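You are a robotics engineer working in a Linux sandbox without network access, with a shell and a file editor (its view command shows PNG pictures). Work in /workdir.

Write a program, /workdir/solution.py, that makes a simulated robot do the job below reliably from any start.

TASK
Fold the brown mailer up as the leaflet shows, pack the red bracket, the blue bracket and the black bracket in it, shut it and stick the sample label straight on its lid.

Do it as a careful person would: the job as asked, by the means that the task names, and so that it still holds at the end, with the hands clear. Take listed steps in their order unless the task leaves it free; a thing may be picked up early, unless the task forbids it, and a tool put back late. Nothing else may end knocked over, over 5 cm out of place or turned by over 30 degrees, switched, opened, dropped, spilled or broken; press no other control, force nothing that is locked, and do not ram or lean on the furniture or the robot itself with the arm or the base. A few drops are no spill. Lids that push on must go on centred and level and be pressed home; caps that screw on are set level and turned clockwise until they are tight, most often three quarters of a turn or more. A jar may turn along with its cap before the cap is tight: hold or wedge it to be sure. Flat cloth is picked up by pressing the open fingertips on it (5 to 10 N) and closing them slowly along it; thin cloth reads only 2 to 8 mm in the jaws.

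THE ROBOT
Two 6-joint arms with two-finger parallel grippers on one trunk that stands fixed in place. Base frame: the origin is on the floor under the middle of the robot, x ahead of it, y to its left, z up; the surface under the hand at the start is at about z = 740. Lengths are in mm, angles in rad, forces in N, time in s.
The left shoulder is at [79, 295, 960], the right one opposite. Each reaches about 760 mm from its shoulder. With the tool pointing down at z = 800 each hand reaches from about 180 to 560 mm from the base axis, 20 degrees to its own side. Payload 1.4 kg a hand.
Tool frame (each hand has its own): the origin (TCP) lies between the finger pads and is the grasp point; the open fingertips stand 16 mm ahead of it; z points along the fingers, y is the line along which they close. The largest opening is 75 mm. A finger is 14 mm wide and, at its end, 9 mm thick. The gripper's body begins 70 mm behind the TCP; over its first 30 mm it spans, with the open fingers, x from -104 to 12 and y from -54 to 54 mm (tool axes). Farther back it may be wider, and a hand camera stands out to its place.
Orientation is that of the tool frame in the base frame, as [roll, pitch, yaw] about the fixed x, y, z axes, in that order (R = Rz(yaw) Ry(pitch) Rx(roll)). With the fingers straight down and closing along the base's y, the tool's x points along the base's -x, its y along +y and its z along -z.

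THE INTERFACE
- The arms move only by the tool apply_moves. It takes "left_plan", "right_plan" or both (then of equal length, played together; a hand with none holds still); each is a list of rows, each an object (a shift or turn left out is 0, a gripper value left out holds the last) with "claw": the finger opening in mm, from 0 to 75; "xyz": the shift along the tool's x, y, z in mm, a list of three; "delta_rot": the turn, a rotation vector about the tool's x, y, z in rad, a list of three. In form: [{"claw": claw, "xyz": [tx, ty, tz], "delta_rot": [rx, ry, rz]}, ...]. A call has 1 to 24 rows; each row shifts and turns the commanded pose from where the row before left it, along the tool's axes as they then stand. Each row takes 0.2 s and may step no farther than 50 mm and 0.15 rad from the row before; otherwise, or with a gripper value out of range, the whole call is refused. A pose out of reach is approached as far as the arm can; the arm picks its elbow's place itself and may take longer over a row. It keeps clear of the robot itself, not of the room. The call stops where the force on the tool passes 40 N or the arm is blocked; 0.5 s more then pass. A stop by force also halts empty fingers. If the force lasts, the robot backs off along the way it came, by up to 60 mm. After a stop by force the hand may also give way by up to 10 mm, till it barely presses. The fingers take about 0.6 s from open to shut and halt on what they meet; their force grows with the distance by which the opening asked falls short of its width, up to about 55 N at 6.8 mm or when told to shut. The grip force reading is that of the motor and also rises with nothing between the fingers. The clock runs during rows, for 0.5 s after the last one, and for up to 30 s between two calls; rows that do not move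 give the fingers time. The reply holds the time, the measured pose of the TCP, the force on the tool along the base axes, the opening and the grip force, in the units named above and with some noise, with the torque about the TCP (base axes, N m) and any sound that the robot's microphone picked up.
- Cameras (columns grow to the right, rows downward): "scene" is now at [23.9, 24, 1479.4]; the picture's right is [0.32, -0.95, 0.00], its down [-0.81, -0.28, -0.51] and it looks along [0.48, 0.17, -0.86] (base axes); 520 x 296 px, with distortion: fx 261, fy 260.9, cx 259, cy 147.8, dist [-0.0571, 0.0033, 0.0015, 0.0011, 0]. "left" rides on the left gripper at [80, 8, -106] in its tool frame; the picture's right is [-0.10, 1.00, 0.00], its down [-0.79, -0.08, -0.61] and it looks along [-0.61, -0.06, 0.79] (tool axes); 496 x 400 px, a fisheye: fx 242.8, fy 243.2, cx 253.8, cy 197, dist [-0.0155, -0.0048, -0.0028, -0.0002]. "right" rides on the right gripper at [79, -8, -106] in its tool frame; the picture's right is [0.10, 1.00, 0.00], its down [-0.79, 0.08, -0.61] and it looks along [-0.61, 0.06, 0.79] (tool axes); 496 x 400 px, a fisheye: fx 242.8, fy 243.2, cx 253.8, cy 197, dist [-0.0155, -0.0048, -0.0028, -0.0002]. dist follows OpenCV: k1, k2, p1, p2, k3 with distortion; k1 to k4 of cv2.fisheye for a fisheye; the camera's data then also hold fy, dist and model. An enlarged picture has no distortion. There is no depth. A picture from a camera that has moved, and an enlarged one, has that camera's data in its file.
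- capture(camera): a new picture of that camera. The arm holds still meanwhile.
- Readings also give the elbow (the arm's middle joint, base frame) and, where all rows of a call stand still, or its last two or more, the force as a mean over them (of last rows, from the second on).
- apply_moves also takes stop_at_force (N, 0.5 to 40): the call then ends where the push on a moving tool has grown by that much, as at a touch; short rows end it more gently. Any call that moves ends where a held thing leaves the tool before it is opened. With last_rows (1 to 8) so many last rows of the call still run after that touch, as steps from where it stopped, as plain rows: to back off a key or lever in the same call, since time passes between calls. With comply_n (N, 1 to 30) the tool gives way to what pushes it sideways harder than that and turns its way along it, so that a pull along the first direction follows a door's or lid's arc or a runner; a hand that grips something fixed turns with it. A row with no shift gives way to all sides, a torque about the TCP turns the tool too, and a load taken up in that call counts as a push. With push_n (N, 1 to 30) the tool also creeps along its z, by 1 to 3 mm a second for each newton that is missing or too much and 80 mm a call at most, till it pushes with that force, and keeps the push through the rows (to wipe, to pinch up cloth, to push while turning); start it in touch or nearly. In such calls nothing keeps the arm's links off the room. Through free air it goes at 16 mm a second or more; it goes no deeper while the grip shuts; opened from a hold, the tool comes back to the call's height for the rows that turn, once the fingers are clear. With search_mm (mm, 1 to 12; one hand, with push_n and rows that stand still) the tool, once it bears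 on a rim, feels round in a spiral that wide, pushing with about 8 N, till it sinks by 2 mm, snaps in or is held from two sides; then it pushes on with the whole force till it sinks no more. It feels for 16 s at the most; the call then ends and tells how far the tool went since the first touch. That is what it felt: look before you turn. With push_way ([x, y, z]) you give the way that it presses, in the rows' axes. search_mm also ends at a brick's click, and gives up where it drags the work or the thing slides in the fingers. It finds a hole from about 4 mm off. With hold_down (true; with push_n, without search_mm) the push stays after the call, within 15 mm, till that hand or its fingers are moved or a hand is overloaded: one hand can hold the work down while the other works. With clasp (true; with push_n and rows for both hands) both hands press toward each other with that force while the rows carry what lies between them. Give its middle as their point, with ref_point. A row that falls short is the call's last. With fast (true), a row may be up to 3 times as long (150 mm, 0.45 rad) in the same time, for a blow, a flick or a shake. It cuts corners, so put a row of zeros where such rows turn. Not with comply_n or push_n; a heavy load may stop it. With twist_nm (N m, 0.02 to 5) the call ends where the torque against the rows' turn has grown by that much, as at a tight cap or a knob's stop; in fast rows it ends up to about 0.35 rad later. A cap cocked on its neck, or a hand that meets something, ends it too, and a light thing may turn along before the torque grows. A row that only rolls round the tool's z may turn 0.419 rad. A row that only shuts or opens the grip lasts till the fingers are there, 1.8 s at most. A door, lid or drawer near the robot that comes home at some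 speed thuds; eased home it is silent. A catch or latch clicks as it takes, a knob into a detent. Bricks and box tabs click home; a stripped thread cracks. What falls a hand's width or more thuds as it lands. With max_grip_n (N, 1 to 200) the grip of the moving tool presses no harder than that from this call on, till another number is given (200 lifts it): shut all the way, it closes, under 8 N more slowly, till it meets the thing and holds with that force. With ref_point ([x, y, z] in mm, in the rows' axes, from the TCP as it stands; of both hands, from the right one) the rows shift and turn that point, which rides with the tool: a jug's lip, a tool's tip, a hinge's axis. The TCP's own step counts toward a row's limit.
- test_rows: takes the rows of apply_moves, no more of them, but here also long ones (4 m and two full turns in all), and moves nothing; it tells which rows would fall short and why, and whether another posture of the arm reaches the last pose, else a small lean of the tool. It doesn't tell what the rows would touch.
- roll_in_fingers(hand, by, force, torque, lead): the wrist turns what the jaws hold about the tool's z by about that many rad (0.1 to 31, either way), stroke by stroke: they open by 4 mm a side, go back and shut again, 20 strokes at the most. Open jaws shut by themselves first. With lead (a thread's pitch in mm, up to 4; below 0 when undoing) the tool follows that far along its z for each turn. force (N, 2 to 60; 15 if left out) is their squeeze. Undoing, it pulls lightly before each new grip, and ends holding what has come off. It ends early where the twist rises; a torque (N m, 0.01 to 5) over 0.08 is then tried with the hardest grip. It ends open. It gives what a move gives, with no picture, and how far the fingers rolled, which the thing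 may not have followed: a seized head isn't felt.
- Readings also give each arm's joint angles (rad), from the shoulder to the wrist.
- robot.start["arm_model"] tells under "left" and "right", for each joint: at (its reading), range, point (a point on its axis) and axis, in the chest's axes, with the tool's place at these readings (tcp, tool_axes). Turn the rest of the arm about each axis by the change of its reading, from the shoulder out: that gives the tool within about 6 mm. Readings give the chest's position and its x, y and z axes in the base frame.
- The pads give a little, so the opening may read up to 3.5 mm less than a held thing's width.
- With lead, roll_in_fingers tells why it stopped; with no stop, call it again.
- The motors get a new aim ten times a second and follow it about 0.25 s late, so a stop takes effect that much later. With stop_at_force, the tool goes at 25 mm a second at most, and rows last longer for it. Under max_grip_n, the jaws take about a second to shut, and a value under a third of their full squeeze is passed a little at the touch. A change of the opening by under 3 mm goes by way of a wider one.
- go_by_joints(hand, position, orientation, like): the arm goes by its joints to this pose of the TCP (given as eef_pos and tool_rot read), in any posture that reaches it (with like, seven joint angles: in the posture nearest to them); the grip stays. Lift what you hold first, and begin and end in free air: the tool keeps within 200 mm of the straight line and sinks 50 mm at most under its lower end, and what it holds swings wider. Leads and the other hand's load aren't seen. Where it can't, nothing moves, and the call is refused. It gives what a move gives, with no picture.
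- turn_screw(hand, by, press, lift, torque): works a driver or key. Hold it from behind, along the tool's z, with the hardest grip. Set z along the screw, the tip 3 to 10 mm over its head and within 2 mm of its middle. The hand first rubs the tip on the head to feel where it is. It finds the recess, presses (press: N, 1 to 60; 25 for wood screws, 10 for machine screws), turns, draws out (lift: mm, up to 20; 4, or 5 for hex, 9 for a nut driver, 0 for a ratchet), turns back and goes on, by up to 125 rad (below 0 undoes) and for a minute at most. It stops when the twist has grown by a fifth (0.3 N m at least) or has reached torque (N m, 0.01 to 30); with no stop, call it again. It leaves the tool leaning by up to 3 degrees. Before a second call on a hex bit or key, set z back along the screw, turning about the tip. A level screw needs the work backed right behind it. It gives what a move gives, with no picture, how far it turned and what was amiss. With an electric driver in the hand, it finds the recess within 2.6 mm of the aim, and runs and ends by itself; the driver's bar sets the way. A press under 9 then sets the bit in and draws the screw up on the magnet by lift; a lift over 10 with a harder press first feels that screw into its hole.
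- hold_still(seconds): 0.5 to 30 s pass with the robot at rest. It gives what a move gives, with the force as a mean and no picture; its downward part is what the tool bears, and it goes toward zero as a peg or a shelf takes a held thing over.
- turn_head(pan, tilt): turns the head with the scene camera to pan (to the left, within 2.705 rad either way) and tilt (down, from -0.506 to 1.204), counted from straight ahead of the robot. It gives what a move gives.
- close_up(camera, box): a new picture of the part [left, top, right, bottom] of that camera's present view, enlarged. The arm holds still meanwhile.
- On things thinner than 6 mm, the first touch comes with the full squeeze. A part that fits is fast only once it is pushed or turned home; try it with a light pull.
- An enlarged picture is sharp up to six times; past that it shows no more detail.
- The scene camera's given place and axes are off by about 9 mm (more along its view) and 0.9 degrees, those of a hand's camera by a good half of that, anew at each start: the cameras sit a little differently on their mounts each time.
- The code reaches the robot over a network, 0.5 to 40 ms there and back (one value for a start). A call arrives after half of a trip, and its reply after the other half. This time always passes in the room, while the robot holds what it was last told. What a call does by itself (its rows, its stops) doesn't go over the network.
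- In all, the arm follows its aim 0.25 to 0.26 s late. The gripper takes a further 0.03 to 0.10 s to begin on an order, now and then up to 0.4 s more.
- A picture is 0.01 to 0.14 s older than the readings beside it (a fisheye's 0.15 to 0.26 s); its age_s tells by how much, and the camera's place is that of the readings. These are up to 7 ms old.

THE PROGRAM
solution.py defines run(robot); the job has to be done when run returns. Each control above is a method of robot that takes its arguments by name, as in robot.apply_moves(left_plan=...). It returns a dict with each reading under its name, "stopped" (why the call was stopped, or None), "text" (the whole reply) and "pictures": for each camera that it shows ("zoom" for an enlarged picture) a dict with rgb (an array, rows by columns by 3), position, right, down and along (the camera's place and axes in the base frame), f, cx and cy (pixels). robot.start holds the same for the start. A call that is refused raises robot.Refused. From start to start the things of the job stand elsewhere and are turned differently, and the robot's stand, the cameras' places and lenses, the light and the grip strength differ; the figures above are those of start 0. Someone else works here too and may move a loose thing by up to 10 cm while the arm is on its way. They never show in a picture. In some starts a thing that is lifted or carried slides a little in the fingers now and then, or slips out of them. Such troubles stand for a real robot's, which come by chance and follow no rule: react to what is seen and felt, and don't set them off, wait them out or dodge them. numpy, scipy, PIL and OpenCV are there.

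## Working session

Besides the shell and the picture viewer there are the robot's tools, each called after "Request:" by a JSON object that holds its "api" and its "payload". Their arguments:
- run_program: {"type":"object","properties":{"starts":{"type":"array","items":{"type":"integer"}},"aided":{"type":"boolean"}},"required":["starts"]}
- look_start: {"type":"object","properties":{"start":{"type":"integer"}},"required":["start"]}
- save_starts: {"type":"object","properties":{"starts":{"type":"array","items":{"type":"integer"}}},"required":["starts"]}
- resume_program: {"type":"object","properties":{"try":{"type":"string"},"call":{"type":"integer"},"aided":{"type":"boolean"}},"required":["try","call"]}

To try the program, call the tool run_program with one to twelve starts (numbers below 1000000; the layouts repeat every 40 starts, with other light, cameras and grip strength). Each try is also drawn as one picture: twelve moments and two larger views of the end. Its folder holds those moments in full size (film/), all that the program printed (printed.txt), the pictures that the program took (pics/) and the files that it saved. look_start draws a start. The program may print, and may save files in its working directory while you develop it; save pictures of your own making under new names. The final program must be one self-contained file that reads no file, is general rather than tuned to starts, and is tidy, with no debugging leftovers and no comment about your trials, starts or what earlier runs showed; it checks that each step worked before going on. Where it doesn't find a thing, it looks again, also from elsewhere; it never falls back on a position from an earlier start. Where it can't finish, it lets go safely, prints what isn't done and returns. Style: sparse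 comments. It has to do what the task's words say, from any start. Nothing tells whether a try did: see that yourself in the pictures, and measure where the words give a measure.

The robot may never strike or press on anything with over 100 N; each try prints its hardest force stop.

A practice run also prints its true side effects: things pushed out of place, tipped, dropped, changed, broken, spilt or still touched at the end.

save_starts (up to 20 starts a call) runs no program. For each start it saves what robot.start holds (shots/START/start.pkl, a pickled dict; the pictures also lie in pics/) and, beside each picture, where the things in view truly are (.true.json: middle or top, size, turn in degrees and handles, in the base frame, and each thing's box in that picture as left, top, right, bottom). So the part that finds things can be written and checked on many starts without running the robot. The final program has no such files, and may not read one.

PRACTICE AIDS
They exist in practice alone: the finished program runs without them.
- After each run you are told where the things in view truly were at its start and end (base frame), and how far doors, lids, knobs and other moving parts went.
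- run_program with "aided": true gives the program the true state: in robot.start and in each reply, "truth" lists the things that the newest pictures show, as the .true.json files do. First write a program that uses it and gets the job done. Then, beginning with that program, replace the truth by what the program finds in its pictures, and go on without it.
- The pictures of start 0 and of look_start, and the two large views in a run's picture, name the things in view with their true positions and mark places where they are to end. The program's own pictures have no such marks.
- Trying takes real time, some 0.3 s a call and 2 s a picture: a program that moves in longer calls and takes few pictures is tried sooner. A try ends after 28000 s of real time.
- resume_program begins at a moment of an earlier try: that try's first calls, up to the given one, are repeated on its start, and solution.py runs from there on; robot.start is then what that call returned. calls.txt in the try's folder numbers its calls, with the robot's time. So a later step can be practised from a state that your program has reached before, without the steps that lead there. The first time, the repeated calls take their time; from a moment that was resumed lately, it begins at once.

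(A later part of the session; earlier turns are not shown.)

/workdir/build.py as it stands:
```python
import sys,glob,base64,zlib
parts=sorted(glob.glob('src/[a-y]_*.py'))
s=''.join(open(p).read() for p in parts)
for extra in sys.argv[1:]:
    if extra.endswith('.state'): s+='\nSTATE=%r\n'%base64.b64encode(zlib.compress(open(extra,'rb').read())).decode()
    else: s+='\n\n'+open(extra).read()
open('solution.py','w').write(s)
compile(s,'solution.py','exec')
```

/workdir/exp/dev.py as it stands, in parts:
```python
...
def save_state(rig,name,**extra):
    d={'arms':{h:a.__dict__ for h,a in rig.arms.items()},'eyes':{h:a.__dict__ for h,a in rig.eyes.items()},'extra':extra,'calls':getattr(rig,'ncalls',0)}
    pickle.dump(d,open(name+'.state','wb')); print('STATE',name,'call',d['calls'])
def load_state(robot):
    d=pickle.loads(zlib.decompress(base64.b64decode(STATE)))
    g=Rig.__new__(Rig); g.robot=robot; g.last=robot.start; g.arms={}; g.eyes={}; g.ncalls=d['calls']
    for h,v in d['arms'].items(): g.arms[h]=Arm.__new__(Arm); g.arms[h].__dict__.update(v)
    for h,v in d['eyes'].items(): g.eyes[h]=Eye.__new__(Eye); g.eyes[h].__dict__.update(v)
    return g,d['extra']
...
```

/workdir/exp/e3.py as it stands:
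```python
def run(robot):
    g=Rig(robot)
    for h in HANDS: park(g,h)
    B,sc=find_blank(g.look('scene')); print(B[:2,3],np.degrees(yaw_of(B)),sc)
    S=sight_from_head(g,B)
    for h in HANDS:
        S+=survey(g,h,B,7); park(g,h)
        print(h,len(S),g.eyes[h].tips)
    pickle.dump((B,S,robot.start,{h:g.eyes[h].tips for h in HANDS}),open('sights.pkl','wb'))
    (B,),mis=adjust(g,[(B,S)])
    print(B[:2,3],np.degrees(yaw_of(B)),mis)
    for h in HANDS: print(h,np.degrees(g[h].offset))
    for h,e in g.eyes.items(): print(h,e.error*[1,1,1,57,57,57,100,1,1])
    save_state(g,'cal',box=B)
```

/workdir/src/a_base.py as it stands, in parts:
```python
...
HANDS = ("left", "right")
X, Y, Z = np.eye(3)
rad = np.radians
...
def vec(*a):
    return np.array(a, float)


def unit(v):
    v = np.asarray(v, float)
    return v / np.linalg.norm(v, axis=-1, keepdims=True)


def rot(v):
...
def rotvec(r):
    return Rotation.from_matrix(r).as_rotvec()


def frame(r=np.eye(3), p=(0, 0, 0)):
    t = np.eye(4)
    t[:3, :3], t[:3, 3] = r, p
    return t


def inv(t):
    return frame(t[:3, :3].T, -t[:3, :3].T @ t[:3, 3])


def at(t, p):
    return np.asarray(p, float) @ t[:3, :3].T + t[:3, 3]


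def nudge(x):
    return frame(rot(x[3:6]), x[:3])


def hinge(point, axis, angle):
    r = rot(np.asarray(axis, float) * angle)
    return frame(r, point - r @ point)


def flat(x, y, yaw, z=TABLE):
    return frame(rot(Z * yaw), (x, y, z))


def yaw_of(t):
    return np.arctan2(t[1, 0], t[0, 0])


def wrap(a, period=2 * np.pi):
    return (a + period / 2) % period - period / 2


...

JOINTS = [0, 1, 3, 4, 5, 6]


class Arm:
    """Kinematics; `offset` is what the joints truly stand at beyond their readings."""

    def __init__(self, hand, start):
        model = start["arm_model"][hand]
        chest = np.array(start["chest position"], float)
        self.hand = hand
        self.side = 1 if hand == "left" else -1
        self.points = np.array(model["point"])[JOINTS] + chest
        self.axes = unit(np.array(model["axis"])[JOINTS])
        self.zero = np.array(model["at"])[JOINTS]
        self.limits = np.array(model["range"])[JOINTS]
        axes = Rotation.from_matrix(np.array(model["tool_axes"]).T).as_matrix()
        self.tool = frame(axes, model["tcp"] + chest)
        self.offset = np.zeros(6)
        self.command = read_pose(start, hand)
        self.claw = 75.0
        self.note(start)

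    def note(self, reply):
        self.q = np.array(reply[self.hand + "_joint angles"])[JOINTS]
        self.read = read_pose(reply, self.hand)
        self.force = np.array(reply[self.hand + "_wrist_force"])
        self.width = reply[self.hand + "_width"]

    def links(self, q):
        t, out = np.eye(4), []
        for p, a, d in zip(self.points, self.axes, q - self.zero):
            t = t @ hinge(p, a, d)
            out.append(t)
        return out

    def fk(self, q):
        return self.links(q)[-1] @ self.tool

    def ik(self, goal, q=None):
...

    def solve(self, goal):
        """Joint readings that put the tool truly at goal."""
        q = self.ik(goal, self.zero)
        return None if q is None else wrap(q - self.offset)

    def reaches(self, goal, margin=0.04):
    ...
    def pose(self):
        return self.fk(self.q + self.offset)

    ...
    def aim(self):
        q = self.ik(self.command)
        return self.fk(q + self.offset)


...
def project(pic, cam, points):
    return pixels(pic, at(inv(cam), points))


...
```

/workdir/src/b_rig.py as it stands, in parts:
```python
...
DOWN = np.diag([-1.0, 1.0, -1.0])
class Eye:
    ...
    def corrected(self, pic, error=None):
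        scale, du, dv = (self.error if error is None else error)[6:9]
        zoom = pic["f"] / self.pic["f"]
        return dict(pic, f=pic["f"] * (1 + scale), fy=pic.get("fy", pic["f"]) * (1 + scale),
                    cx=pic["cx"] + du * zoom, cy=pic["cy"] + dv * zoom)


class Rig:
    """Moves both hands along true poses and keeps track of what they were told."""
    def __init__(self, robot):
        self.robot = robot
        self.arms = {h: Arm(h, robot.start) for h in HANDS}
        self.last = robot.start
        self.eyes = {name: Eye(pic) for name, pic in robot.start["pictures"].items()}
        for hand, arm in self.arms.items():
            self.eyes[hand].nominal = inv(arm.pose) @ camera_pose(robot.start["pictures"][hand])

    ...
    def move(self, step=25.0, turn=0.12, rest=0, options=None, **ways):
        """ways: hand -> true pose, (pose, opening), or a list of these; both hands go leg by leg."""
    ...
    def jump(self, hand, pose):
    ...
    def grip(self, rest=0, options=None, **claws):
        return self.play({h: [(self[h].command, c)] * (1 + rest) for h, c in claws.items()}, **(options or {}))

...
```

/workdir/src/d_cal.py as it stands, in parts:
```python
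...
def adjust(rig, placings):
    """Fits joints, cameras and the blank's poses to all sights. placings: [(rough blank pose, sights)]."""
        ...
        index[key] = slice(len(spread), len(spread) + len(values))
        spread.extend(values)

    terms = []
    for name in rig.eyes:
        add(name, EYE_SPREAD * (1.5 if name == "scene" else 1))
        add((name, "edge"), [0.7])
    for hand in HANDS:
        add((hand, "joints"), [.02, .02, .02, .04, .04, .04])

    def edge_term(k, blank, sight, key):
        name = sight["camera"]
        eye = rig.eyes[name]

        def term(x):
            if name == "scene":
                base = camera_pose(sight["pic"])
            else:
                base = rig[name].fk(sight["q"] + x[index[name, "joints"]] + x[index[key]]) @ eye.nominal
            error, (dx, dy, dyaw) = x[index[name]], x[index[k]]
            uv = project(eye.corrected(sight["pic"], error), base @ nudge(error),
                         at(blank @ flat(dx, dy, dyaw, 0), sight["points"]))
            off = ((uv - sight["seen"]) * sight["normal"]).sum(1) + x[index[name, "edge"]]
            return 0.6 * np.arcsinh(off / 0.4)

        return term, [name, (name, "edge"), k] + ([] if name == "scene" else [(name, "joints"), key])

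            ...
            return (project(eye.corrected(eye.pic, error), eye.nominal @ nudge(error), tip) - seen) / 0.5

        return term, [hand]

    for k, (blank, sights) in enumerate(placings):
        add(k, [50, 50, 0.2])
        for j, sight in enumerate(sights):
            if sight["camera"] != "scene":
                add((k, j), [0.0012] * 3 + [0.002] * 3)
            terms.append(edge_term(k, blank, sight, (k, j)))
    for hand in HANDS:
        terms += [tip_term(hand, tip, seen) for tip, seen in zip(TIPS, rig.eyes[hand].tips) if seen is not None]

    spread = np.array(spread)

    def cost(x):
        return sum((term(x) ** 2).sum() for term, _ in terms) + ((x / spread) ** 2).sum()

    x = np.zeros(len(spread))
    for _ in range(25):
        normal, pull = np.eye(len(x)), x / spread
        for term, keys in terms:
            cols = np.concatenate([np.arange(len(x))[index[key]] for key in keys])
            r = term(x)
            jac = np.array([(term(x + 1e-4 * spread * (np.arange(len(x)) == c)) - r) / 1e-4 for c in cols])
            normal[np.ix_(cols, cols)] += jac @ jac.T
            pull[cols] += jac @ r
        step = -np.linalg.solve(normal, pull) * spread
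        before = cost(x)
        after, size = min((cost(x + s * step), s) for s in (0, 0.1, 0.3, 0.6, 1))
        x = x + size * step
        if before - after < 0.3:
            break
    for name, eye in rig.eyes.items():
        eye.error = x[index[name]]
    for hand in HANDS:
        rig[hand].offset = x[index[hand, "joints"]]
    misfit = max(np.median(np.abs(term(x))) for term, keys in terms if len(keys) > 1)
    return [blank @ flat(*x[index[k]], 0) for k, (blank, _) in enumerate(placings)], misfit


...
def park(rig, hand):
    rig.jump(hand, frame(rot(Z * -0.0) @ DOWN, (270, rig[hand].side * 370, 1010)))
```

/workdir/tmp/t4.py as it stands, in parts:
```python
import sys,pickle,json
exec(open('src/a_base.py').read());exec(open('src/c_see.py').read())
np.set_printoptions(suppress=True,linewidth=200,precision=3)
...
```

Request:
{"api": "run_program", "payload": {"starts": [6,10,38]}}

```text
start 6: the program ran to its end; ended at 157 s after 174 calls; force stops 0; side effects: none; picture: runs/007_start6/film.png
truly, at the start (base frame, mm): brown mailer middle [451.0, 53.0, 741.0], turned -86.0 degrees; red bracket middle [473.0, -246.0, 758.0], turned -1.0 degrees; brown mailer inside top [455.0, 53.0, 743.0], turned -86.0 degrees; blue bracket middle [364.0, -201.0, 758.0], turned 106.0 degrees; black bracket middle [401.0, -269.0, 758.0], turned -48.0 degrees; sample label middle [614.0, -165.0, 815.0], turned -74.0 degrees; brown mailer front wall middle [367.0, 46.0, 741.0], turned to 0.0 degrees (shut 90.0, open 0.0); brown mailer right front ear middle [376.0, -68.0, 741.0], turned to -0.0 degrees (shut 90.0, open 0.0); brown mailer right inner wall middle [466.0, -134.0, 741.0], turned to 0.0 degrees (shut 90.0, open 0.0); brown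 mailer left front ear middle [359.0, 161.0, 741.0], turned to -0.0 degrees (shut 90.0, open 0.0); pallet bracket middle [420.0, -373.0, 762.0], turned -93.0 degrees; brown mailer right wall top middle [463.0, -102.0, 741.0], turned to 0.0 degrees (shut 90.0, open 0.0); brown mailer right outer wall middle [461.0, -70.0, 741.0], turned to -0.0 degrees (shut 90.0, open 0.0); pallet bracket middle [420.0, -427.0, 762.0], turned -90.0 degrees; brown mailer left outer wall middle [442.0, 175.0, 741.0], turned to -0.0 degrees (shut 90.0, open 0.0); pallet bracket middle [520.0, -373.0, 762.0], turned -88.0 degrees
truly, at the end (base frame, mm): brown mailer middle [451.0, 53.0, 741.0], turned -86.0 degrees; red bracket middle [473.0, -246.0, 758.0], turned -1.0 degrees; brown mailer inside top [455.0, 53.0, 743.0], turned -86.0 degrees; blue bracket middle [364.0, -201.0, 758.0], turned 106.0 degrees; black bracket middle [401.0, -269.0, 758.0], turned -48.0 degrees; sample label middle [614.0, -165.0, 815.0], turned -74.0 degrees; pallet bracket middle [420.0, -373.0, 762.0], turned -93.0 degrees; pallet bracket middle [420.0, -427.0, 762.0], turned -90.0 degrees; pallet bracket middle [420.0, -481.0, 762.0], turned -87.0 degrees; shallow bracket tray middle [470.0, -427.0, 747.0], turned -90.0 degrees; brown mailer left inner wall middle [437.0, 239.0, 741.0], turned to 0.0 degrees (shut 90.0, open 0.0); pallet bracket middle [520.0, -373.0, 762.0], turned -88.0 degrees; brown mailer left front ear middle [359.0, 161.0, 741.0], turned to -0.0 degrees (shut 90.0, open 0.0); pallet bracket middle [520.0, -427.0, 762.0], turned -92.0 degrees; brown mailer left wall top middle [440.0, 207.0, 741.0], turned to 0.0 degrees (shut 90.0, open 0.0); pallet bracket middle [520.0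, -481.0, 762.0], turned -89.0 degrees
truly, parts that move: brown mailer front wall turns from 90 (shut) to 0 (open) degrees: 0 at the start, 0 to 0 on the way, 0 at the end; brown mailer right front ear turns from 90 (shut) to 0 (open) degrees: -0 at the start, -0 to -0 on the way, -0 at the end; brown mailer right inner wall turns from 90 (shut) to 0 (open) degrees: 0 at the start, 0 to 0 on the way, 0 at the end; brown mailer left front ear turns from 90 (shut) to 0 (open) degrees: -0 at the start, -0 to -0 on the way, -0 at the end; brown mailer right wall top turns from 90 (shut) to 0 (open) degrees: 0 at the start, 0 to 0 on the way, 0 at the end; brown mailer right outer wall turns from 90 (shut) to 0 (open) degrees: -0 at the start, -0 to -0 on the way, -0 at the end; brown mailer left outer wall turns from 90 (shut) to 0 (open) degrees: -0 at the start, -0 to -0 on the way, -0 at the end; brown mailer right back ear turns from 90 (shut) to 0 (open) degrees: 0 at the start, 0 to 0 on the way, 0 at the end

start 10: the program ran to its end; ended at 159 s after 172 calls; force stops 0; side effects: none; picture: runs/007_start10/film.png
truly, at the start (base frame, mm): brown mailer middle [409.0, 98.0, 741.0], turned -73.0 degrees; red bracket middle [294.0, -107.0, 758.0], turned 175.0 degrees; brown mailer inside top [413.0, 99.0, 743.0], turned -73.0 degrees; blue bracket middle [441.0, -193.0, 758.0], turned -25.0 degrees; black bracket middle [349.0, -281.0, 758.0], turned 49.0 degrees; sample label middle [563.0, -57.0, 815.0], turned -110.0 degrees; brown mailer front wall middle [328.0, 74.0, 741.0], turned to 0.0 degrees (shut 90.0, open 0.0); brown mailer left front ear middle [296.0, 184.0, 741.0], turned to -0.0 degrees (shut 90.0, open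 0.0); brown mailer left outer wall middle [374.0, 216.0, 741.0], turned to -0.0 degrees (shut 90.0, open 0.0); brown mailer left wall top middle [365.0, 247.0, 741.0], turned to 0.0 degrees (shut 90.0, open 0.0); brown mailer right front ear middle [362.0, -36.0, 741.0], turned to -0.0 degrees (shut 90.0, open 0.0); brown mailer left inner wall middle [356.0, 277.0, 741.0], turned to 0.0 degrees (shut 90.0, open 0.0); brown mailer back wall middle [492.0, 123.0, 741.0], turned to -0.0 degrees (shut 90.0, open 0.0); brown mailer right outer wall middle [444.0, -19.0, 741.0], turned to -0.0 degrees (shut 90.0, open 0.0); brown mailer left back ear middle [457.0, 232.0, 741.0], turned to 0.0 degrees (shut 90.0, open 0.0); pallet bracket middle [370.0, -373.0, 762.0], turned -93.0 degrees
truly, at the end (base frame, mm): brown mailer middle [409.0, 98.0, 741.0], turned -73.0 degrees; red bracket middle [294.0, -107.0, 758.0], turned 175.0 degrees; brown mailer inside top [413.0, 99.0, 743.0], turned -73.0 degrees; blue bracket middle [441.0, -193.0, 758.0], turned -25.0 degrees; black bracket middle [349.0, -281.0, 758.0], turned 49.0 degrees; sample label middle [563.0, -57.0, 815.0], turned -110.0 degrees; pallet bracket middle [370.0, -373.0, 762.0], turned -93.0 degrees; pallet bracket middle [370.0, -427.0, 762.0], turned -90.0 degrees; pallet bracket middle [370.0, -481.0, 762.0], turned -87.0 degrees; brown mailer left inner wall middle [356.0, 277.0, 741.0], turned to 0.0 degrees (shut 90.0, open 0.0); shallow bracket tray middle [420.0, -427.0, 747.0], turned -90.0 degrees; brown mailer left wall top middle [365.0, 247.0, 741.0], turned to 0.0 degrees (shut 90.0, open 0.0); pallet bracket middle [470.0, -373.0, 762.0], turned -88.0 degrees; pallet bracket middle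 [470.0, -427.0, 762.0], turned -92.0 degrees; brown mailer left outer wall middle [374.0, 216.0, 741.0], turned to -0.0 degrees (shut 90.0, open 0.0); brown mailer left front ear middle [296.0, 184.0, 741.0], turned to -0.0 degrees (shut 90.0, open 0.0)
truly, parts that move: brown mailer front wall turns from 90 (shut) to 0 (open) degrees: 0 at the start, 0 to 0 on the way, 0 at the end; brown mailer left front ear turns from 90 (shut) to 0 (open) degrees: -0 at the start, -0 to -0 on the way, -0 at the end; brown mailer left outer wall turns from 90 (shut) to 0 (open) degrees: -0 at the start, -0 to -0 on the way, -0 at the end; brown mailer left wall top turns from 90 (shut) to 0 (open) degrees: 0 at the start, 0 to 0 on the way, 0 at the end; brown mailer right front ear turns from 90 (shut) to 0 (open) degrees: -0 at the start, -0 to -0 on the way, -0 at the end; brown mailer left inner wall turns from 90 (shut) to 0 (open) degrees: 0 at the start, 0 to 0 on the way, 0 at the end; brown mailer back wall turns from 90 (shut) to 0 (open) degrees: -0 at the start, -0 to -0 on the way, -0 at the end; brown mailer right outer wall turns from 90 (shut) to 0 (open) degrees: -0 at the start, -0 to -0 on the way, -0 at the end

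start 38: the program ran to its end; ended at 159 s after 172 calls; force stops 0; side effects: none; picture: runs/007_start38/film.png
truly, at the start (base frame, mm): brown mailer middle [404.0, 88.0, 741.0], turned -58.0 degrees; red bracket middle [316.0, -170.0, 758.0], turned -11.0 degrees; brown mailer inside top [407.0, 90.0, 743.0], turned -58.0 degrees; blue bracket middle [440.0, -279.0, 758.0], turned -141.0 degrees; black bracket middle [407.0, -167.0, 758.0], turned 7.0 degrees; sample label middle [572.0, -117.0, 815.0], turned -94.0 degrees; pallet bracket middle [370.0, -373.0, 762.0], turned -93.0 degrees; brown mailer front wall middle [331.0, 43.0, 741.0], turned to 0.0 degrees (shut 90.0, open 0.0); brown mailer left front ear middle [272.0, 141.0, 741.0], turned to -0.0 degrees (shut 90.0, open 0.0); pallet bracket middle [470.0, -373.0, 762.0], turned -88.0 degrees; pallet bracket middle [370.0, -427.0, 762.0], turned -90.0 degrees; shallow bracket tray middle [420.0, -427.0, 747.0], turned -90.0 degrees; brown mailer left outer wall middle [339.0, 192.0, 741.0], turned to -0.0 degrees (shut 90.0, open 0.0); pallet bracket middle [470.0, -427.0, 762.0], turned -92.0 degrees; brown mailer right front ear middle [393.0, -54.0, 741.0], turned to -0.0 degrees (shut 90.0, open 0.0); brown mailer left wall top middle [322.0, 220.0, 741.0], turned to 0.0 degrees (shut 90.0, open 0.0)
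truly, at the end (base frame, mm): brown mailer middle [404.0, 88.0, 741.0], turned -58.0 degrees; red bracket middle [316.0, -170.0, 758.0], turned -11.0 degrees; brown mailer inside top [407.0, 90.0, 743.0], turned -58.0 degrees; blue bracket middle [440.0, -279.0, 758.0], turned -141.0 degrees; black bracket middle [407.0, -167.0, 758.0], turned 7.0 degrees; sample label middle [572.0, -117.0, 815.0], turned -94.0 degrees; pallet bracket middle [370.0, -373.0, 762.0], turned -93.0 degrees; pallet bracket middle [370.0, -427.0, 762.0], turned -90.0 degrees; pallet bracket middle [370.0, -481.0, 762.0], turned -87.0 degrees; brown mailer left inner wall middle [305.0, 247.0, 741.0], turned to 0.0 degrees (shut 90.0, open 0.0); shallow bracket tray middle [420.0, -427.0, 747.0], turned -90.0 degrees; brown mailer left wall top middle [322.0, 220.0, 741.0], turned to 0.0 degrees (shut 90.0, open 0.0); pallet bracket middle [470.0, -373.0, 762.0], turned -88.0 degrees; pallet bracket middle [470.0, -427.0, 762.0], turned -92.0 degrees; brown mailer left outer wall middle [339.0, 192.0, 741.0], turned to -0.0 degrees (shut 90.0, open 0.0); brown mailer left back ear middle [415.0, 230.0, 741.0], turned to 0.0 degrees (shut 90.0, open 0.0)
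truly, parts that move: brown mailer front wall turns from 90 (shut) to 0 (open) degrees: 0 at the start, 0 to 0 on the way, 0 at the end; brown mailer left front ear turns from 90 (shut) to 0 (open) degrees: -0 at the start, -0 to -0 on the way, -0 at the end; brown mailer left outer wall turns from 90 (shut) to 0 (open) degrees: -0 at the start, -0 to -0 on the way, -0 at the end; brown mailer right front ear turns from 90 (shut) to 0 (open) degrees: -0 at the start, -0 to -0 on the way, -0 at the end; brown mailer left wall top turns from 90 (shut) to 0 (open) degrees: 0 at the start, 0 to 0 on the way, 0 at the end; brown mailer left inner wall turns from 90 (shut) to 0 (open) degrees: 0 at the start, 0 to 0 on the way, 0 at the end; brown mailer right inner wall turns from 90 (shut) to 0 (open) degrees: 0 at the start, 0 to 0 on the way, 0 at the end; brown mailer left back ear turns from 90 (shut) to 0 (open) degrees: 0 at the start, 0 to 0 on the way, 0 at the end
```

```bash
cd /workdir; cat > tmp/t6.py <<'EOF'
import sys,pickle,json,glob,time
for f in sorted(glob.glob('src/[a-y]_*.py')): exec(open(f).read())
np.set_printoptions(suppress=True,linewidth=220,precision=2)
TR={6:(451,53,-86),10:(409,98,-73),38:(404,88,-58)}
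D={}
for s0 in TR:
    B0,S,st,tips=pickle.load(open(f'runs/007_start{s0}/sights.pkl','rb'))
    class R: start=st
    g=Rig(R)
    for h in HANDS: g.eyes[h].tips=tips[h]
    (B,),m=adjust(g,[(B0,S)])
    print(s0,B[:2,3]-TR[s0][:2],np.degrees(yaw_of(B))-TR[s0][2])
    for h in HANDS: print(' ',h,np.degrees(g[h].offset),g.eyes[h].error*[1,1,1,57,57,57,100,1,1])
    B=flat(*TR[s0][:2],yaw_of(B))
    for h in HANDS:
        e=g.eyes[h]; rows=[]
        for s in S:
            if s['camera']!=h: continue
            pic=e.corrected(s['pic']); T=g[h].fk(s['q']+g[h].offset); M=e.nominal@nudge(e.error)
            f=lambda x:((project(pic,T@nudge(x)@M,at(B,s['points']))-s['seen'])*s['normal']).sum(1)+.5
            r=least_squares(f,np.zeros(6),loss='soft_l1',f_scale=.3,x_scale='jac')
            rows.append((s['q'],T@nudge(r.x)))
        D[s0,h]=(g[h].__dict__,rows)
pickle.dump(D,open('tmp/D.pkl','wb'))
EOF
python3 tmp/t6.py
cat > tmp/t7.py <<'EOF'
import sys,pickle,json,glob,time
for f in sorted(glob.glob('src/[a-y]_*.py')): exec(open(f).read())
np.set_printoptions(suppress=True,linewidth=220,precision=2)
D=pickle.load(open('tmp/D.pkl','rb'))
def grav(A,q):
    L=A.links(q); P=[at(l,p) for l,p in zip(L,A.points)]; ax=[l[:3,:3]@a for l,a in zip(L,A.axes)]; T=L[-1]@A.tool
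    ms=[(1,1.4,(P[1]+P[2])/2),(2,1.0,(P[2]+P[3])/2),(3,.45,P[4]),(4,.4,P[5]),(5,.7,at(T,(-40,0,-90)))]
    return np.array([sum(m*9.81e-3*np.cross(c-P[j],-Z)@ax[j] for k,m,c in ms if k>=j) for j in range(6)]),P,ax,T,L
def feats(A,q,qprev,kinds):
    tau,P,ax,T,L=grav(A,q)
    J=np.array([np.r_[np.cross(a,T[:3,3]-p),200*a] for a,p in zip(ax,P)])
    F=[]
    F+=[(j*.04,'off') for j in J]
    F+=[(np.r_[T[:3,k],0,0,0]*1,'tool') for k in range(3)]+[(np.r_[0,0,0,T[:3,k]*200]*.008,'toolr') for k in range(3)]
    if 'grav' in kinds: F+=[(J[k]*tau[k]*(.003 if k<3 else .01),'grav') for k in range(1,6)]
    if 'sign' in kinds: F+=[(J[k]*np.tanh(tau[k]/.05)*.005,'sign') for k in range(3,6)]
    if 'dir' in kinds: F+=[(J[k]*np.sign(q[k]-qprev[k])*.003,'dir') for k in range(6)]
    if 'gain' in kinds: F+=[(J[k]*(q[k]-A.zero[k])*.01,'gain') for k in range(6)]
    if 'ecc' in kinds: F+=[(J[k]*f(q[k])*.01,'ecc') for k in range(6) for f in (np.sin,np.cos)]
    if 'ecc2' in kinds: F+=[(J[k]*f(2*q[k])*.005,'ecc2') for k in range(6) for f in (np.sin,np.cos)]
    if 'base' in kinds: F+=[(np.r_[e,0,0,0]*3,'base') for e in np.eye(3)]+[(np.r_[np.cross(e,T[:3,3]-P[0]),200*e]*.005,'baser') for e in np.eye(3)[:2]]
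    if 'len' in kinds: F+=[(np.r_[unit(P[k+1]-P[k]),0,0,0]*2,'len') for k in range(5)]
    if 'geo' in kinds: F+=[(np.r_[L[k][:3,i],0,0,0]*1.5,'geo') for k in range(5) for i in range(3)]+[(np.r_[np.cross(L[k][:3,i],T[:3,3]-P[k+1]),200*L[k][:3,i]]*.004,'geor') for k in range(5) for i in range(3)]
    return np.array([f for f,_ in F]).T,[n for _,n in F],T
if __name__=='__main__':
  for kinds in ([],['grav'],['sign'],['dir'],['gain'],['ecc'],['base'],['len'],['geo'],['grav','base'],['grav','gain'],['ecc','base'],['ecc','base','dir'],['ecc','base','grav','sign','dir'],['ecc','base','grav','dir','geo','ecc2']):
    E=[];W=[]
    for key,(d,rows) in D.items():
        A=Arm.__new__(Arm); A.__dict__.update(d); M=[];y=[]; qp=A.zero
        for q,Tt in rows:
            F,names,T=feats(A,q+A.offset,qp+A.offset,kinds); qp=q
            M.append(F); y.append(np.r_[Tt[:3,3]-T[:3,3],200*rotvec(Tt[:3,:3]@T[:3,:3].T)])
        M=np.array(M); y=np.array(y); err=[]
        for k in range(len(y)):
            m=np.delete(M,k,0).reshape(-1,M.shape[2]); w=np.linalg.solve(m.T@m+.5*np.eye(m.shape[1]),m.T@np.delete(y,k,0).ravel()); err.append(y[k]-M[k]@w)
        E.append(np.sqrt((np.array(err)**2).mean(0))); W.append(w[12:])
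    print(kinds,np.mean(E,0),np.array(E)[:,:3].mean(1))
    if kinds in (['grav'],['gain'],['base'],['grav','base']): print(np.array(W))
EOF
python3 tmp/t7.py
```

```text
6 [ 3.98 -3.39] -0.17558578594034202
  left [ 1.01  0.03 -0.19 -0.95  2.15  2.26] [ 5.05  5.54 -1.59  0.02  0.63  0.36 -0.2  -0.69 -0.49]
  right [-1.72  0.66 -0.51  1.01 -2.96 -3.79] [ 2.44 -1.52  0.84 -0.5   0.52 -0.46  0.04  1.87 -0.13]
10 [ 5.32 -4.43] -0.990097079708903
  left [ 0.94  0.09 -0.53 -0.87  1.07  0.58] [ 5.69  0.3   6.02 -0.14 -0.15 -0.24 -0.37 -0.6   0.02]
  right [-0.18  0.34 -0.23  0.51  2.34 -1.78] [-0.19 -2.93 -4.35 -0.01  0.41 -0.56  0.12  2.05 -0.18]
38 [10.31 -5.04] -0.7197316095151791
  left [ 0.22 -0.05 -0.29 -2.33 -0.5   2.37] [ 2.21  2.89  3.97 -0.19  0.17  0.1  -0.36 -0.07  1.07]
  right [-0.54  0.05  0.21 -1.24  1.27 -0.18] [-2.85 -5.53 -1.65  0.52  0.42 -0.01  0.01  1.07 -0.63]
[] [1.95 1.67 2.09 1.06 1.12 0.99] [1.43 1.6  1.49 2.04 2.83 2.02]
['grav'] [1.75 1.67 1.71 1.09 1.24 0.98] [1.2  1.62 1.36 2.07 2.03 1.98]
[[ 0.4  -0.11  0.21  0.34  0.05]
 [ 0.06  0.23  0.36  0.46 -0.15]
 [ 0.39 -0.41  0.49  0.33  0.11]
 [-0.    0.33  0.48 -0.43 -0.75]
 [ 0.96 -1.13  0.85  1.97  0.65]
 [ 0.32  0.21  0.1   0.51 -0.13]]
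['sign'] [1.89 1.66 2.11 1.05 1.18 0.97] [1.42 1.59 1.46 2.05 2.77 2.02]
['dir'] [1.87 1.67 2.   1.06 1.19 1.02] [1.36 1.6  1.5  2.1  2.46 2.06]
['gain'] [1.68 1.56 1.72 1.03 1.25 1.12] [1.14 1.61 1.26 2.08 1.84 2.  ]
[[ 0.56  0.59 -0.37 -0.44  0.07 -0.04]
 [ 0.62  0.58  0.44 -0.08 -0.01  0.06]
 [ 0.67  0.72 -0.25 -0.5   0.21 -0.06]
 [-0.05  0.31  0.5  -0.01  0.29  0.26]
 [ 0.68  0.97 -1.32 -1.15 -0.61 -0.17]
 [ 0.35  0.44 -0.35 -0.44 -0.16 -0.04]]
['ecc'] [1.64 1.58 1.75 1.03 1.25 1.11] [1.06 1.63 1.27 2.13 1.81 2.03]
['base'] [0.86 0.96 0.67 0.49 0.51 0.55] [0.87 0.8  0.85 0.83 0.81 0.8 ]
[[-1.07  0.72  0.13  0.63 -1.26]
 [-0.42  0.89 -0.77 -2.37 -2.35]
 [-1.2   0.95 -0.15  1.01 -1.83]
 [-0.69  2.07 -0.31 -1.04 -4.4 ]
 [-3.15  1.77  0.67  0.94  0.28]
 [-2.55  1.16  0.07 -1.46 -2.6 ]]
['len'] [1.51 1.62 1.67 1.02 0.97 0.96] [1.03 1.61 1.24 2.11 1.61 2.  ]
['geo'] [1.18 1.42 1.   0.66 0.61 0.59] [0.95 0.99 1.16 1.21 1.6  1.27]
['grav', 'base'] [0.75 0.91 0.59 0.39 0.46 0.53] [0.77 0.75 0.75 0.8  0.7  0.73]
[[ 0.26 -0.05  0.54  0.65  0.01 -0.81  0.62 -0.35  0.26 -1.89]
 [ 0.21  0.18  0.49  0.83 -0.04 -0.23  0.98 -1.15 -1.86 -3.11]
 [ 0.24 -0.05  0.76  0.77  0.04 -1.03  0.95 -0.34  0.72 -2.55]
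 [ 0.17  0.2   0.38  0.72 -0.18 -0.56  2.17 -0.69 -0.5  -4.91]
 [ 0.35 -0.2   0.82  0.84  0.28 -2.89  1.69  0.5   0.64 -0.47]
 [ 0.24  0.22  0.39  0.62 -0.1  -2.35  1.33 -0.52 -1.01 -3.03]]
['grav', 'gain'] [1.55 1.54 1.7  1.03 1.16 1.15] [1.07 1.61 1.13 2.11 1.63 2.03]
['ecc', 'base'] [0.74 0.96 0.63 0.4  0.48 0.57] [0.8  0.74 0.81 0.84 0.71 0.78]
['ecc', 'base', 'dir'] [0.76 0.99 0.65 0.42 0.48 0.57] [0.83 0.77 0.81 0.87 0.71 0.82]
['ecc', 'base', 'grav', 'sign', 'dir'] [0.76 0.97 0.63 0.39 0.45 0.57] [0.8  0.76 0.75 0.88 0.69 0.83]
['ecc', 'base', 'grav', 'dir', 'geo', 'ecc2'] [0.81 1.01 0.63 0.43 0.42 0.59] [0.84 0.8  0.82 0.88 0.7  0.85]
```

```bash
cd /workdir; python3 - <<'EOF'
s=open('src/a_base.py').read()
s=s.replace('''    """Kinematics; `offset` is what the joints truly stand at beyond their readings."""''','''    """Kinematics. `error` holds the joints' offsets from their readings, then the shoulder's misplacement."""''')
s=s.replace("self.offset = np.zeros(6)","self.error = np.zeros(11)")
s=s.replace('''JOINTS = [0, 1, 3, 4, 5, 6]
''','''JOINTS = [0, 1, 3, 4, 5, 6]
MASSES = vec(0, 1.4, 1.0, 0.45, 0.4, 0.7)
GIVE = vec(0, 0.00075, 0.0003, 0.0055, 0.007, 0)  # rad per N m
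''')
s=s.replace('''        q = self.ik(goal, self.zero)
        return None if q is None else wrap(q - self.offset)
''','''        q = self.ik(inv(self.shoulder(self.error)) @ goal, self.zero)
        return None if q is None else wrap(q - self.error[:6] - self.sag(q))
''')
s=s.replace('''    def solve(self, goal):''','''    def sag(self, q):
        links = self.links(q)
        p = np.array([at(l, p) for l, p in zip(links, self.points)])
        axes = np.array([l[:3, :3] @ a for l, a in zip(links, self.axes)])
        centres = np.array([p[0], (p[1] + p[2]) / 2, (p[2] + p[3]) / 2, p[4], p[5],
                            at(links[-1] @ self.tool, (-40, 0, -90))])
        moments = np.cumsum((MASSES[:, None] * centres)[::-1], 0)[::-1] - np.cumsum(MASSES[::-1])[::-1, None] * p
        return GIVE * 9.81e-3 * (moments[:, 0] * axes[:, 1] - moments[:, 1] * axes[:, 0])

    def shoulder(self, error):
        return frame(p=error[6:9]) @ hinge(self.points[0], (error[9], error[10], 0), 1)

    def truly(self, q, error=None, sag=None):
        error = self.error if error is None else error
        return self.shoulder(error) @ self.fk(q + error[:6] + (self.sag(q) if sag is None else sag))

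    def solve(self, goal):''')
s=s.replace("return self.fk(self.q + self.offset)","return self.truly(self.q)")
s=s.replace('''        q = self.ik(self.command)
        return self.fk(q + self.offset)''','''        return self.truly(self.ik(self.command))''')
open('src/a_base.py','w').write(s)
s=open('src/b_rig.py').read()
s=s.replace("inv(arm.pose) @ camera_pose","inv(arm.fk(arm.q)) @ camera_pose")
open('src/b_rig.py','w').write(s)
s=open('src/d_cal.py').read()
s=s.replace("[.02, .02, .02, .04, .04, .04])","[.015, .008, .008, .03, .035, .04, 4, 4, 3, .01, .015])")
s=s.replace('''rig[name].fk(sight["q"] + x[index[name, "joints"]] + x[index[key]]) @ eye.nominal''','''rig[name].truly(sight["q"] + x[index[key]], x[index[name, "joints"]], sag) @ eye.nominal''')
s=s.replace('''        eye = rig.eyes[name]

        def term(x):
            if''','''        eye = rig.eyes[name]
        sag = None if name == "scene" else rig[name].sag(sight["q"])

        def term(x):
            if''')
s=s.replace("rig[hand].offset =","rig[hand].error =")
s=s.replace("[0.0012] * 3 + [0.002] * 3","[0.001] * 3 + [0.0015] * 3")
open('src/d_cal.py','w').write(s)
EOF
cat > tmp/t8.py <<'EOF'
import sys,pickle,json,glob,time
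for f in sorted(glob.glob('src/[a-y]_*.py')): exec(open(f).read())
np.set_printoptions(suppress=True,linewidth=220,precision=2)
TR={6:(451,53,-86),10:(409,98,-73),38:(404,88,-58)}
for s0 in TR:
  B0,S,st,tips=pickle.load(open(f'runs/007_start{s0}/sights.pkl','rb'))
  class R: start=st
  ref=None
  for sub in (S,S[:1]+S[1::3],S[:1]+S[2::3],S[:1]+S[1::5]):
    g=Rig(R)
    for h in HANDS: g.eyes[h].tips=tips[h]
    (B,),m=adjust(g,[(B0,sub)])
    if ref is None:
        print(s0,B[:2,3]-TR[s0][:2],np.degrees(yaw_of(B))-TR[s0][2])
        for h in HANDS: print(' ',h,g[h].error*np.r_[[57]*6,1,1,1,57,57],g.eyes[h].error*[1,1,1,57,57,57,100,1,1])
        print('  scene',g.eyes['scene'].error*[1,1,1,57,57,57,100,1,1])
        ref={h:[g[h].solve(B@frame(rot(Z*-yaw_of(B))@rot(Z*-g[h].side*1.0)@rot(-Y*.3)@DOWN,p)) for p in [(0,0,20),(100,-80,20),(-100,-80,20)]] for h in HANDS}; g0=g;Bz=B
    else:
        print('   ',len(sub),[np.array([(inv(B)@g[h].truly(q))[:3,3]-(inv(Bz)@g0[h].truly(q))[:3,3] for q in ref[h] if q is not None]).mean(0) for h in HANDS])
EOF
python3 tmp/t8.py
```

```text
6 [13.88 -7.63] -0.15055000428721144
  left [ 0.93 -0.07 -0.13 -1.03  1.98  2.24 10.99 -5.37 -0.69 -0.01 -0.6 ] [ 5.14  5.8  -1.62 -0.02  0.68  0.29 -0.2  -0.48 -0.06]
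  right [-1.48  0.07 -0.5   1.18 -3.49 -3.58 13.76 -4.68 -4.   -0.57 -0.9 ] [ 2.21 -0.66  0.04 -0.5   0.32 -0.06 -0.05  1.41  0.09]
  scene [  3.97  -4.68 -11.42  -0.01   0.26   0.83  -0.04   0.16   0.94]
    20 [array([-0.47, -0.72,  0.5 ]), array([-0.03, -0.8 , -0.16])]
    20 [array([ 0.4 , -0.61,  0.99]), array([ 0.39, -0.25,  1.38])]
    13 [array([-1.18, -0.08,  0.26]), array([ 0.34, -0.68,  0.76])]
10 [17.42 -8.98] -1.3239601956427691
  left [ 1.13  0.09 -0.34 -1.04  0.78  0.51 15.38 -4.17 -1.09  0.18 -0.73] [ 5.91  0.8   4.92 -0.1  -0.04 -0.34 -0.37  0.02 -0.  ]
  right [-0.48  0.45 -0.01  0.52  1.66 -1.57 13.49 -0.33 -2.89 -0.13 -1.56] [-0.58 -2.16 -5.16 -0.01  0.29 -0.18 -0.1   1.63 -0.27]
  scene [ 9.69 -1.53 -1.37  0.33  0.48  0.14 -0.15  0.17  0.37]
    20 [array([ 0.3 ,  0.38, -0.41]), array([ 0.31, -0.64,  0.55])]
    19 [array([-0.15, -0.35,  1.07]), array([ 0.05, -0.21,  0.86])]
    12 [array([-0.01,  0.63,  0.1 ]), array([ 1.28, -0.14,  0.64])]
38 [19.92 -2.75] -0.5287858552383327
  left [ 0.11 -0.53 -0.1  -2.61 -0.57  2.47  9.77  1.42  1.42  0.19 -0.01] [ 2.25  2.59  4.57 -0.1   0.2   0.07 -0.37  0.05  0.81]
  right [-0.08 -0.13  0.04 -1.13  0.87  0.19 13.67 -0.07 -1.81 -0.19 -0.99] [-3.18 -5.21 -1.5   0.49  0.42  0.29  0.02  1.06 -0.24]
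  scene [  1.65 -13.16   0.13   0.21   1.06   0.15   0.41  -0.32   0.59]
    20 [array([-0.8 , -0.34,  0.18]), array([-0.29, -0.39,  0.61])]
    19 [array([0.2 , 0.08, 0.11]), array([-0.03, -0.37, -0.03])]
    12 [array([-0.27,  0.8 ,  0.26]), array([ 0.75,  0.38, -0.2 ])]
```

```bash
cd /workdir; python3 - <<'EOF'
s=open('src/d_cal.py').read()
s=s.replace('''            off = ((uv - sight["seen"]) * sight["normal"]).sum(1) + x[index[name, "edge"]]
            return 0.6 * np.arcsinh(off / 0.4)
''','''            return (((uv - sight["seen"]) * sight["normal"]).sum(1) + x[index[name, "edge"]]) / 0.6
''')
a=s.index("    spread = np.array(spread)"); b=s.index("    for name, eye in rig.eyes.items():\n        eye.error")
s=s[:a]+'''    spread = np.array(spread)
    x, basis = np.zeros(len(spread)), np.diag(spread) * 1e-5
    for tolerance in (np.inf, np.inf, 8, 4, 2, 1, 1, 1):
        normal, pull = np.eye(len(x)), x / spread
        for term, keys in terms:
            cols = np.concatenate([np.arange(len(x))[index[key]] for key in keys])
            r = term(x)
            jac = np.array([term(x + basis[c]) - r for c in cols]) / 1e-5
            weighted = jac / (1 + (r / (tolerance * (1 if len(keys) > 1 else 3))) ** 2)
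            normal[np.ix_(cols, cols)] += weighted @ jac.T
            pull[cols] += weighted @ r
        x = x - np.linalg.solve(normal, pull) * spread
'''+s[b:]
open('src/d_cal.py','w').write(s)
EOF
python3 tmp/t8.py
```

```text
6 [2.13 0.95] 0.36107715922257455
  left [ 0.42 -0.05 -0.13 -1.    1.97  2.17 -2.7  -0.4  -1.18 -0.01 -0.64] [ 5.02  6.19 -1.95 -0.06  0.72  0.22 -0.19 -0.49  0.18]
  right [-0.96  0.07 -0.48  1.19 -3.5  -3.59  5.33  0.38 -4.15 -0.56 -0.93] [ 2.27 -0.57 -0.02 -0.51  0.31 -0.03 -0.06  1.48  0.16]
  scene [  0.32   4.42 -16.05  -0.1    0.     0.4   -0.25   0.36   1.17]
    20 [array([-0.53, -0.89,  0.69]), array([ 0.03, -0.82, -0.15])]
    20 [array([ 0.38, -0.74,  1.18]), array([ 0.39, -0.31,  1.44])]
    13 [array([-1.16, -0.21,  0.45]), array([ 0.33, -0.73,  0.8 ])]
10 [ 4.41 -2.36] -0.8905754207664813
  left [ 0.7   0.11 -0.33 -1.03  0.78  0.5   1.01 -0.22 -1.36  0.19 -0.76] [ 5.88  1.04  4.67 -0.13 -0.03 -0.36 -0.35 -0.01  0.17]
  right [-0.03  0.46  0.    0.54  1.65 -1.62  3.74  3.66 -3.34 -0.11 -1.6 ] [-0.45 -1.83 -5.39 -0.05  0.26 -0.11 -0.09  1.71 -0.02]
  scene [10.35  8.19 -5.33  0.23  0.35 -0.24 -0.52  0.57  0.42]
    20 [array([ 0.28,  0.32, -0.35]), array([ 0.35, -0.75,  0.74])]
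    19 [array([-0.19, -0.42,  1.18]), array([ 0.08, -0.38,  1.  ])]
    12 [array([-0.08,  0.56,  0.18]), array([ 1.24, -0.27,  0.85])]
38 [ 7.48 -2.26] -0.5018471347680915
  left [ 0.08 -0.52 -0.11 -2.59 -0.57  2.44 -2.7   1.72  1.24  0.19 -0.03] [ 2.21  2.7   4.48 -0.13  0.2   0.05 -0.37  0.04  0.97]
  right [-0.03 -0.14  0.05 -1.14  0.87  0.16  1.59  0.24 -1.92 -0.2  -1.  ] [-3.11 -5.13 -1.57  0.48  0.4   0.33  0.02  1.06 -0.19]
  scene [ 3.59 -3.88 -2.74  0.13  1.12  0.11 -0.02 -0.09  0.46]
    20 [array([-0.82, -0.35,  0.19]), array([-0.3 , -0.42,  0.63])]
    19 [array([0.2 , 0.04, 0.18]), array([-0.01, -0.41,  0.03])]
    12 [array([-0.3 ,  0.75,  0.28]), array([ 0.72,  0.42, -0.25])]
```

```bash
cd /workdir
sed -i 's/survey(g,h,B,7)/survey(g,h,B,9)/; s/np.degrees(g\[h\].offset)/g[h].error/' exp/e3.py; python3 build.py exp/dev.py exp/e3.py
```

```text
(no output)
```

Request:
{"api": "run_program", "payload": {"starts": [6], "aided": true}}

```text
start 6: the program ran to its end; ended at 62 s after 60 calls; force stops 0; side effects: none; picture: runs/008_start6/film.png
truly, at the start (base frame, mm): brown mailer middle [451.0, 53.0, 741.0], turned -86.0 degrees; red bracket middle [473.0, -246.0, 758.0], turned -1.0 degrees; brown mailer inside top [455.0, 53.0, 743.0], turned -86.0 degrees; blue bracket middle [364.0, -201.0, 758.0], turned 106.0 degrees; black bracket middle [401.0, -269.0, 758.0], turned -48.0 degrees; sample label middle [614.0, -165.0, 815.0], turned -74.0 degrees; brown mailer front wall middle [367.0, 46.0, 741.0], turned to 0.0 degrees (shut 90.0, open 0.0); brown mailer right front ear middle [376.0, -68.0, 741.0], turned to -0.0 degrees (shut 90.0, open 0.0); brown mailer right inner wall middle [466.0, -134.0, 741.0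], turned to 0.0 degrees (shut 90.0, open 0.0); brown mailer left front ear middle [359.0, 161.0, 741.0], turned to -0.0 degrees (shut 90.0, open 0.0); pallet bracket middle [420.0, -373.0, 762.0], turned -93.0 degrees; brown mailer right wall top middle [463.0, -102.0, 741.0], turned to 0.0 degrees (shut 90.0, open 0.0); brown mailer right outer wall middle [461.0, -70.0, 741.0], turned to -0.0 degrees (shut 90.0, open 0.0); pallet bracket middle [420.0, -427.0, 762.0], turned -90.0 degrees; brown mailer left outer wall middle [442.0, 175.0, 741.0], turned to -0.0 degrees (shut 90.0, open 0.0); pallet bracket middle [520.0, -373.0, 762.0], turned -88.0 degrees
truly, at the end (base frame, mm): brown mailer middle [451.0, 53.0, 741.0], turned -86.0 degrees; red bracket middle [473.0, -246.0, 758.0], turned -1.0 degrees; brown mailer inside top [455.0, 53.0, 743.0], turned -86.0 degrees; blue bracket middle [364.0, -201.0, 758.0], turned 106.0 degrees; black bracket middle [401.0, -269.0, 758.0], turned -48.0 degrees; sample label middle [614.0, -165.0, 815.0], turned -74.0 degrees; pallet bracket middle [420.0, -373.0, 762.0], turned -93.0 degrees; pallet bracket middle [420.0, -427.0, 762.0], turned -90.0 degrees; pallet bracket middle [420.0, -481.0, 762.0], turned -87.0 degrees; shallow bracket tray middle [470.0, -427.0, 747.0], turned -90.0 degrees; brown mailer left inner wall middle [437.0, 239.0, 741.0], turned to 0.0 degrees (shut 90.0, open 0.0); pallet bracket middle [520.0, -373.0, 762.0], turned -88.0 degrees; brown mailer left front ear middle [359.0, 161.0, 741.0], turned to -0.0 degrees (shut 90.0, open 0.0); pallet bracket middle [520.0, -427.0, 762.0], turned -92.0 degrees; brown mailer left wall top middle [440.0, 207.0, 741.0], turned to 0.0 degrees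 (shut 90.0, open 0.0); pallet bracket middle [520.0, -481.0, 762.0], turned -89.0 degrees
truly, parts that move: brown mailer front wall turns from 90 (shut) to 0 (open) degrees: 0 at the start, 0 to 0 on the way, 0 at the end; brown mailer right front ear turns from 90 (shut) to 0 (open) degrees: -0 at the start, -0 to -0 on the way, -0 at the end; brown mailer right inner wall turns from 90 (shut) to 0 (open) degrees: 0 at the start, 0 to 0 on the way, 0 at the end; brown mailer left front ear turns from 90 (shut) to 0 (open) degrees: -0 at the start, -0 to -0 on the way, -0 at the end; brown mailer right wall top turns from 90 (shut) to 0 (open) degrees: 0 at the start, 0 to 0 on the way, 0 at the end; brown mailer right outer wall turns from 90 (shut) to 0 (open) degrees: -0 at the start, -0 to -0 on the way, -0 at the end; brown mailer left outer wall turns from 90 (shut) to 0 (open) degrees: -0 at the start, -0 to -0 on the way, -0 at the end; brown mailer right back ear turns from 90 (shut) to 0 (open) degrees: 0 at the start, 0 to 0 on the way, 0 at the end
[454.38  48.68] -84.00000000000003 0.9047775
left 10 [array([180.11, 169.  ]), array([308.15, 156.75])]
right 19 [array([185.17, 164.  ]), array([315.03, 175.  ])]
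[453.12  53.96] -85.60748399905653 0.29680853494736104
left [ 0.01 -0.   -0.   -0.02  0.03  0.04 -2.64  0.03  0.16  0.   -0.01]
right [-0.02  0.   -0.01  0.02 -0.06 -0.06  5.29 -0.   -3.62 -0.01 -0.02]
scene [  0.45   4.45 -16.1   -0.1   -0.01   0.38  -0.24   0.34   1.19]
right [ 2.34 -1.04  0.71 -0.44  0.34 -0.02 -0.1   1.74 -0.24]
left [ 5.26  5.44 -0.62 -0.12  0.48  0.29 -0.36 -1.1   0.12]
STATE cal call 60
```

```bash
cd /workdir; cat >> src/b_rig.py <<'EOF'


TIP = vec(1, 0, 16)


def heading(angle):
    return vec(np.cos(angle), np.sin(angle), 0)


def attitude(camera, toward=0, tilt=0):
    """Fingers down with the camera standing out to one bearing, then pointed toward another (degrees)."""
    return rot(np.cross(-Z, heading(rad(toward))) * rad(tilt)) @ rot(Z * rad(camera - 180)) @ DOWN


def tip_at(r, point, tip=TIP):
    return frame(r, point - r @ tip)
EOF
cat > exp/e5.py <<'EOF'
def run(robot):
    g,e=load_state(robot); B=e['box']
    A=g['left']; g.grip(left=0,right=0)
    def touch(p,R,tag,h='left',depth=8):
        A=g[h]
        g.move(**{h:tip_at(R,p+Z*40)}); g.move(**{h:tip_at(R,p+Z*8)},rest=1)
        a=at(A.pose,TIP)-p; f0=A.force
        g.move(step=3,**{h:tip_at(R,p-Z*depth)},rest=2)
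        b=at(A.pose,TIP)-p; f1=A.force
        g.move(step=3,**{h:tip_at(R,p-Z*2*depth)},rest=2)
        print(tag,a,f0,'|',b,f1,'|',at(A.pose,TIP)-p,A.force)
        g.move(**{h:tip_at(R,p+Z*40)})
    p=vec(390,330,740)
    g.jump('left',tip_at(attitude(180),p+Z*100))
    for tw,t in [(0,0),(0,20),(0,35),(180,20),(90,20),(90,40),(270,40)]:
        touch(p,attitude(180,tw,t),(tw,t))
    R=attitude(180)
    g.move(left=tip_at(R,p+Z*10))
    r=robot.apply_moves(left_plan=[{'xyz':[0,0,3]}]*10,stop_at_force=6); print(r['text']); A.note(r); print(at(A.pose,TIP)-p)
    r=robot.apply_moves(left_plan=[{}]*3); A.note(r); print(at(A.pose,TIP)-p,A.force)
    r=robot.apply_moves(left_plan=[{'xyz':[0,0,-10]}]*3+[{}]*2); A.note(r); print(at(A.pose,TIP)-p,A.force)
    A.command=A.read
    g.move(left=tip_at(R,p+Z*80))
    p=at(B,(-30,0,3)); g.move(left=tip_at(attitude(150),p+Z*80)); touch(p,attitude(150),'card')
    park(g,'left')
    p=at(B,(50,0,3)); R=attitude(220,40,15); g.jump('right',tip_at(R,p+Z*80)); touch(p,R,'cardR','right')
EOF
python3 build.py exp/dev.py runs/008_start6/cal.state exp/e5.py
```

```text
(no output)
```

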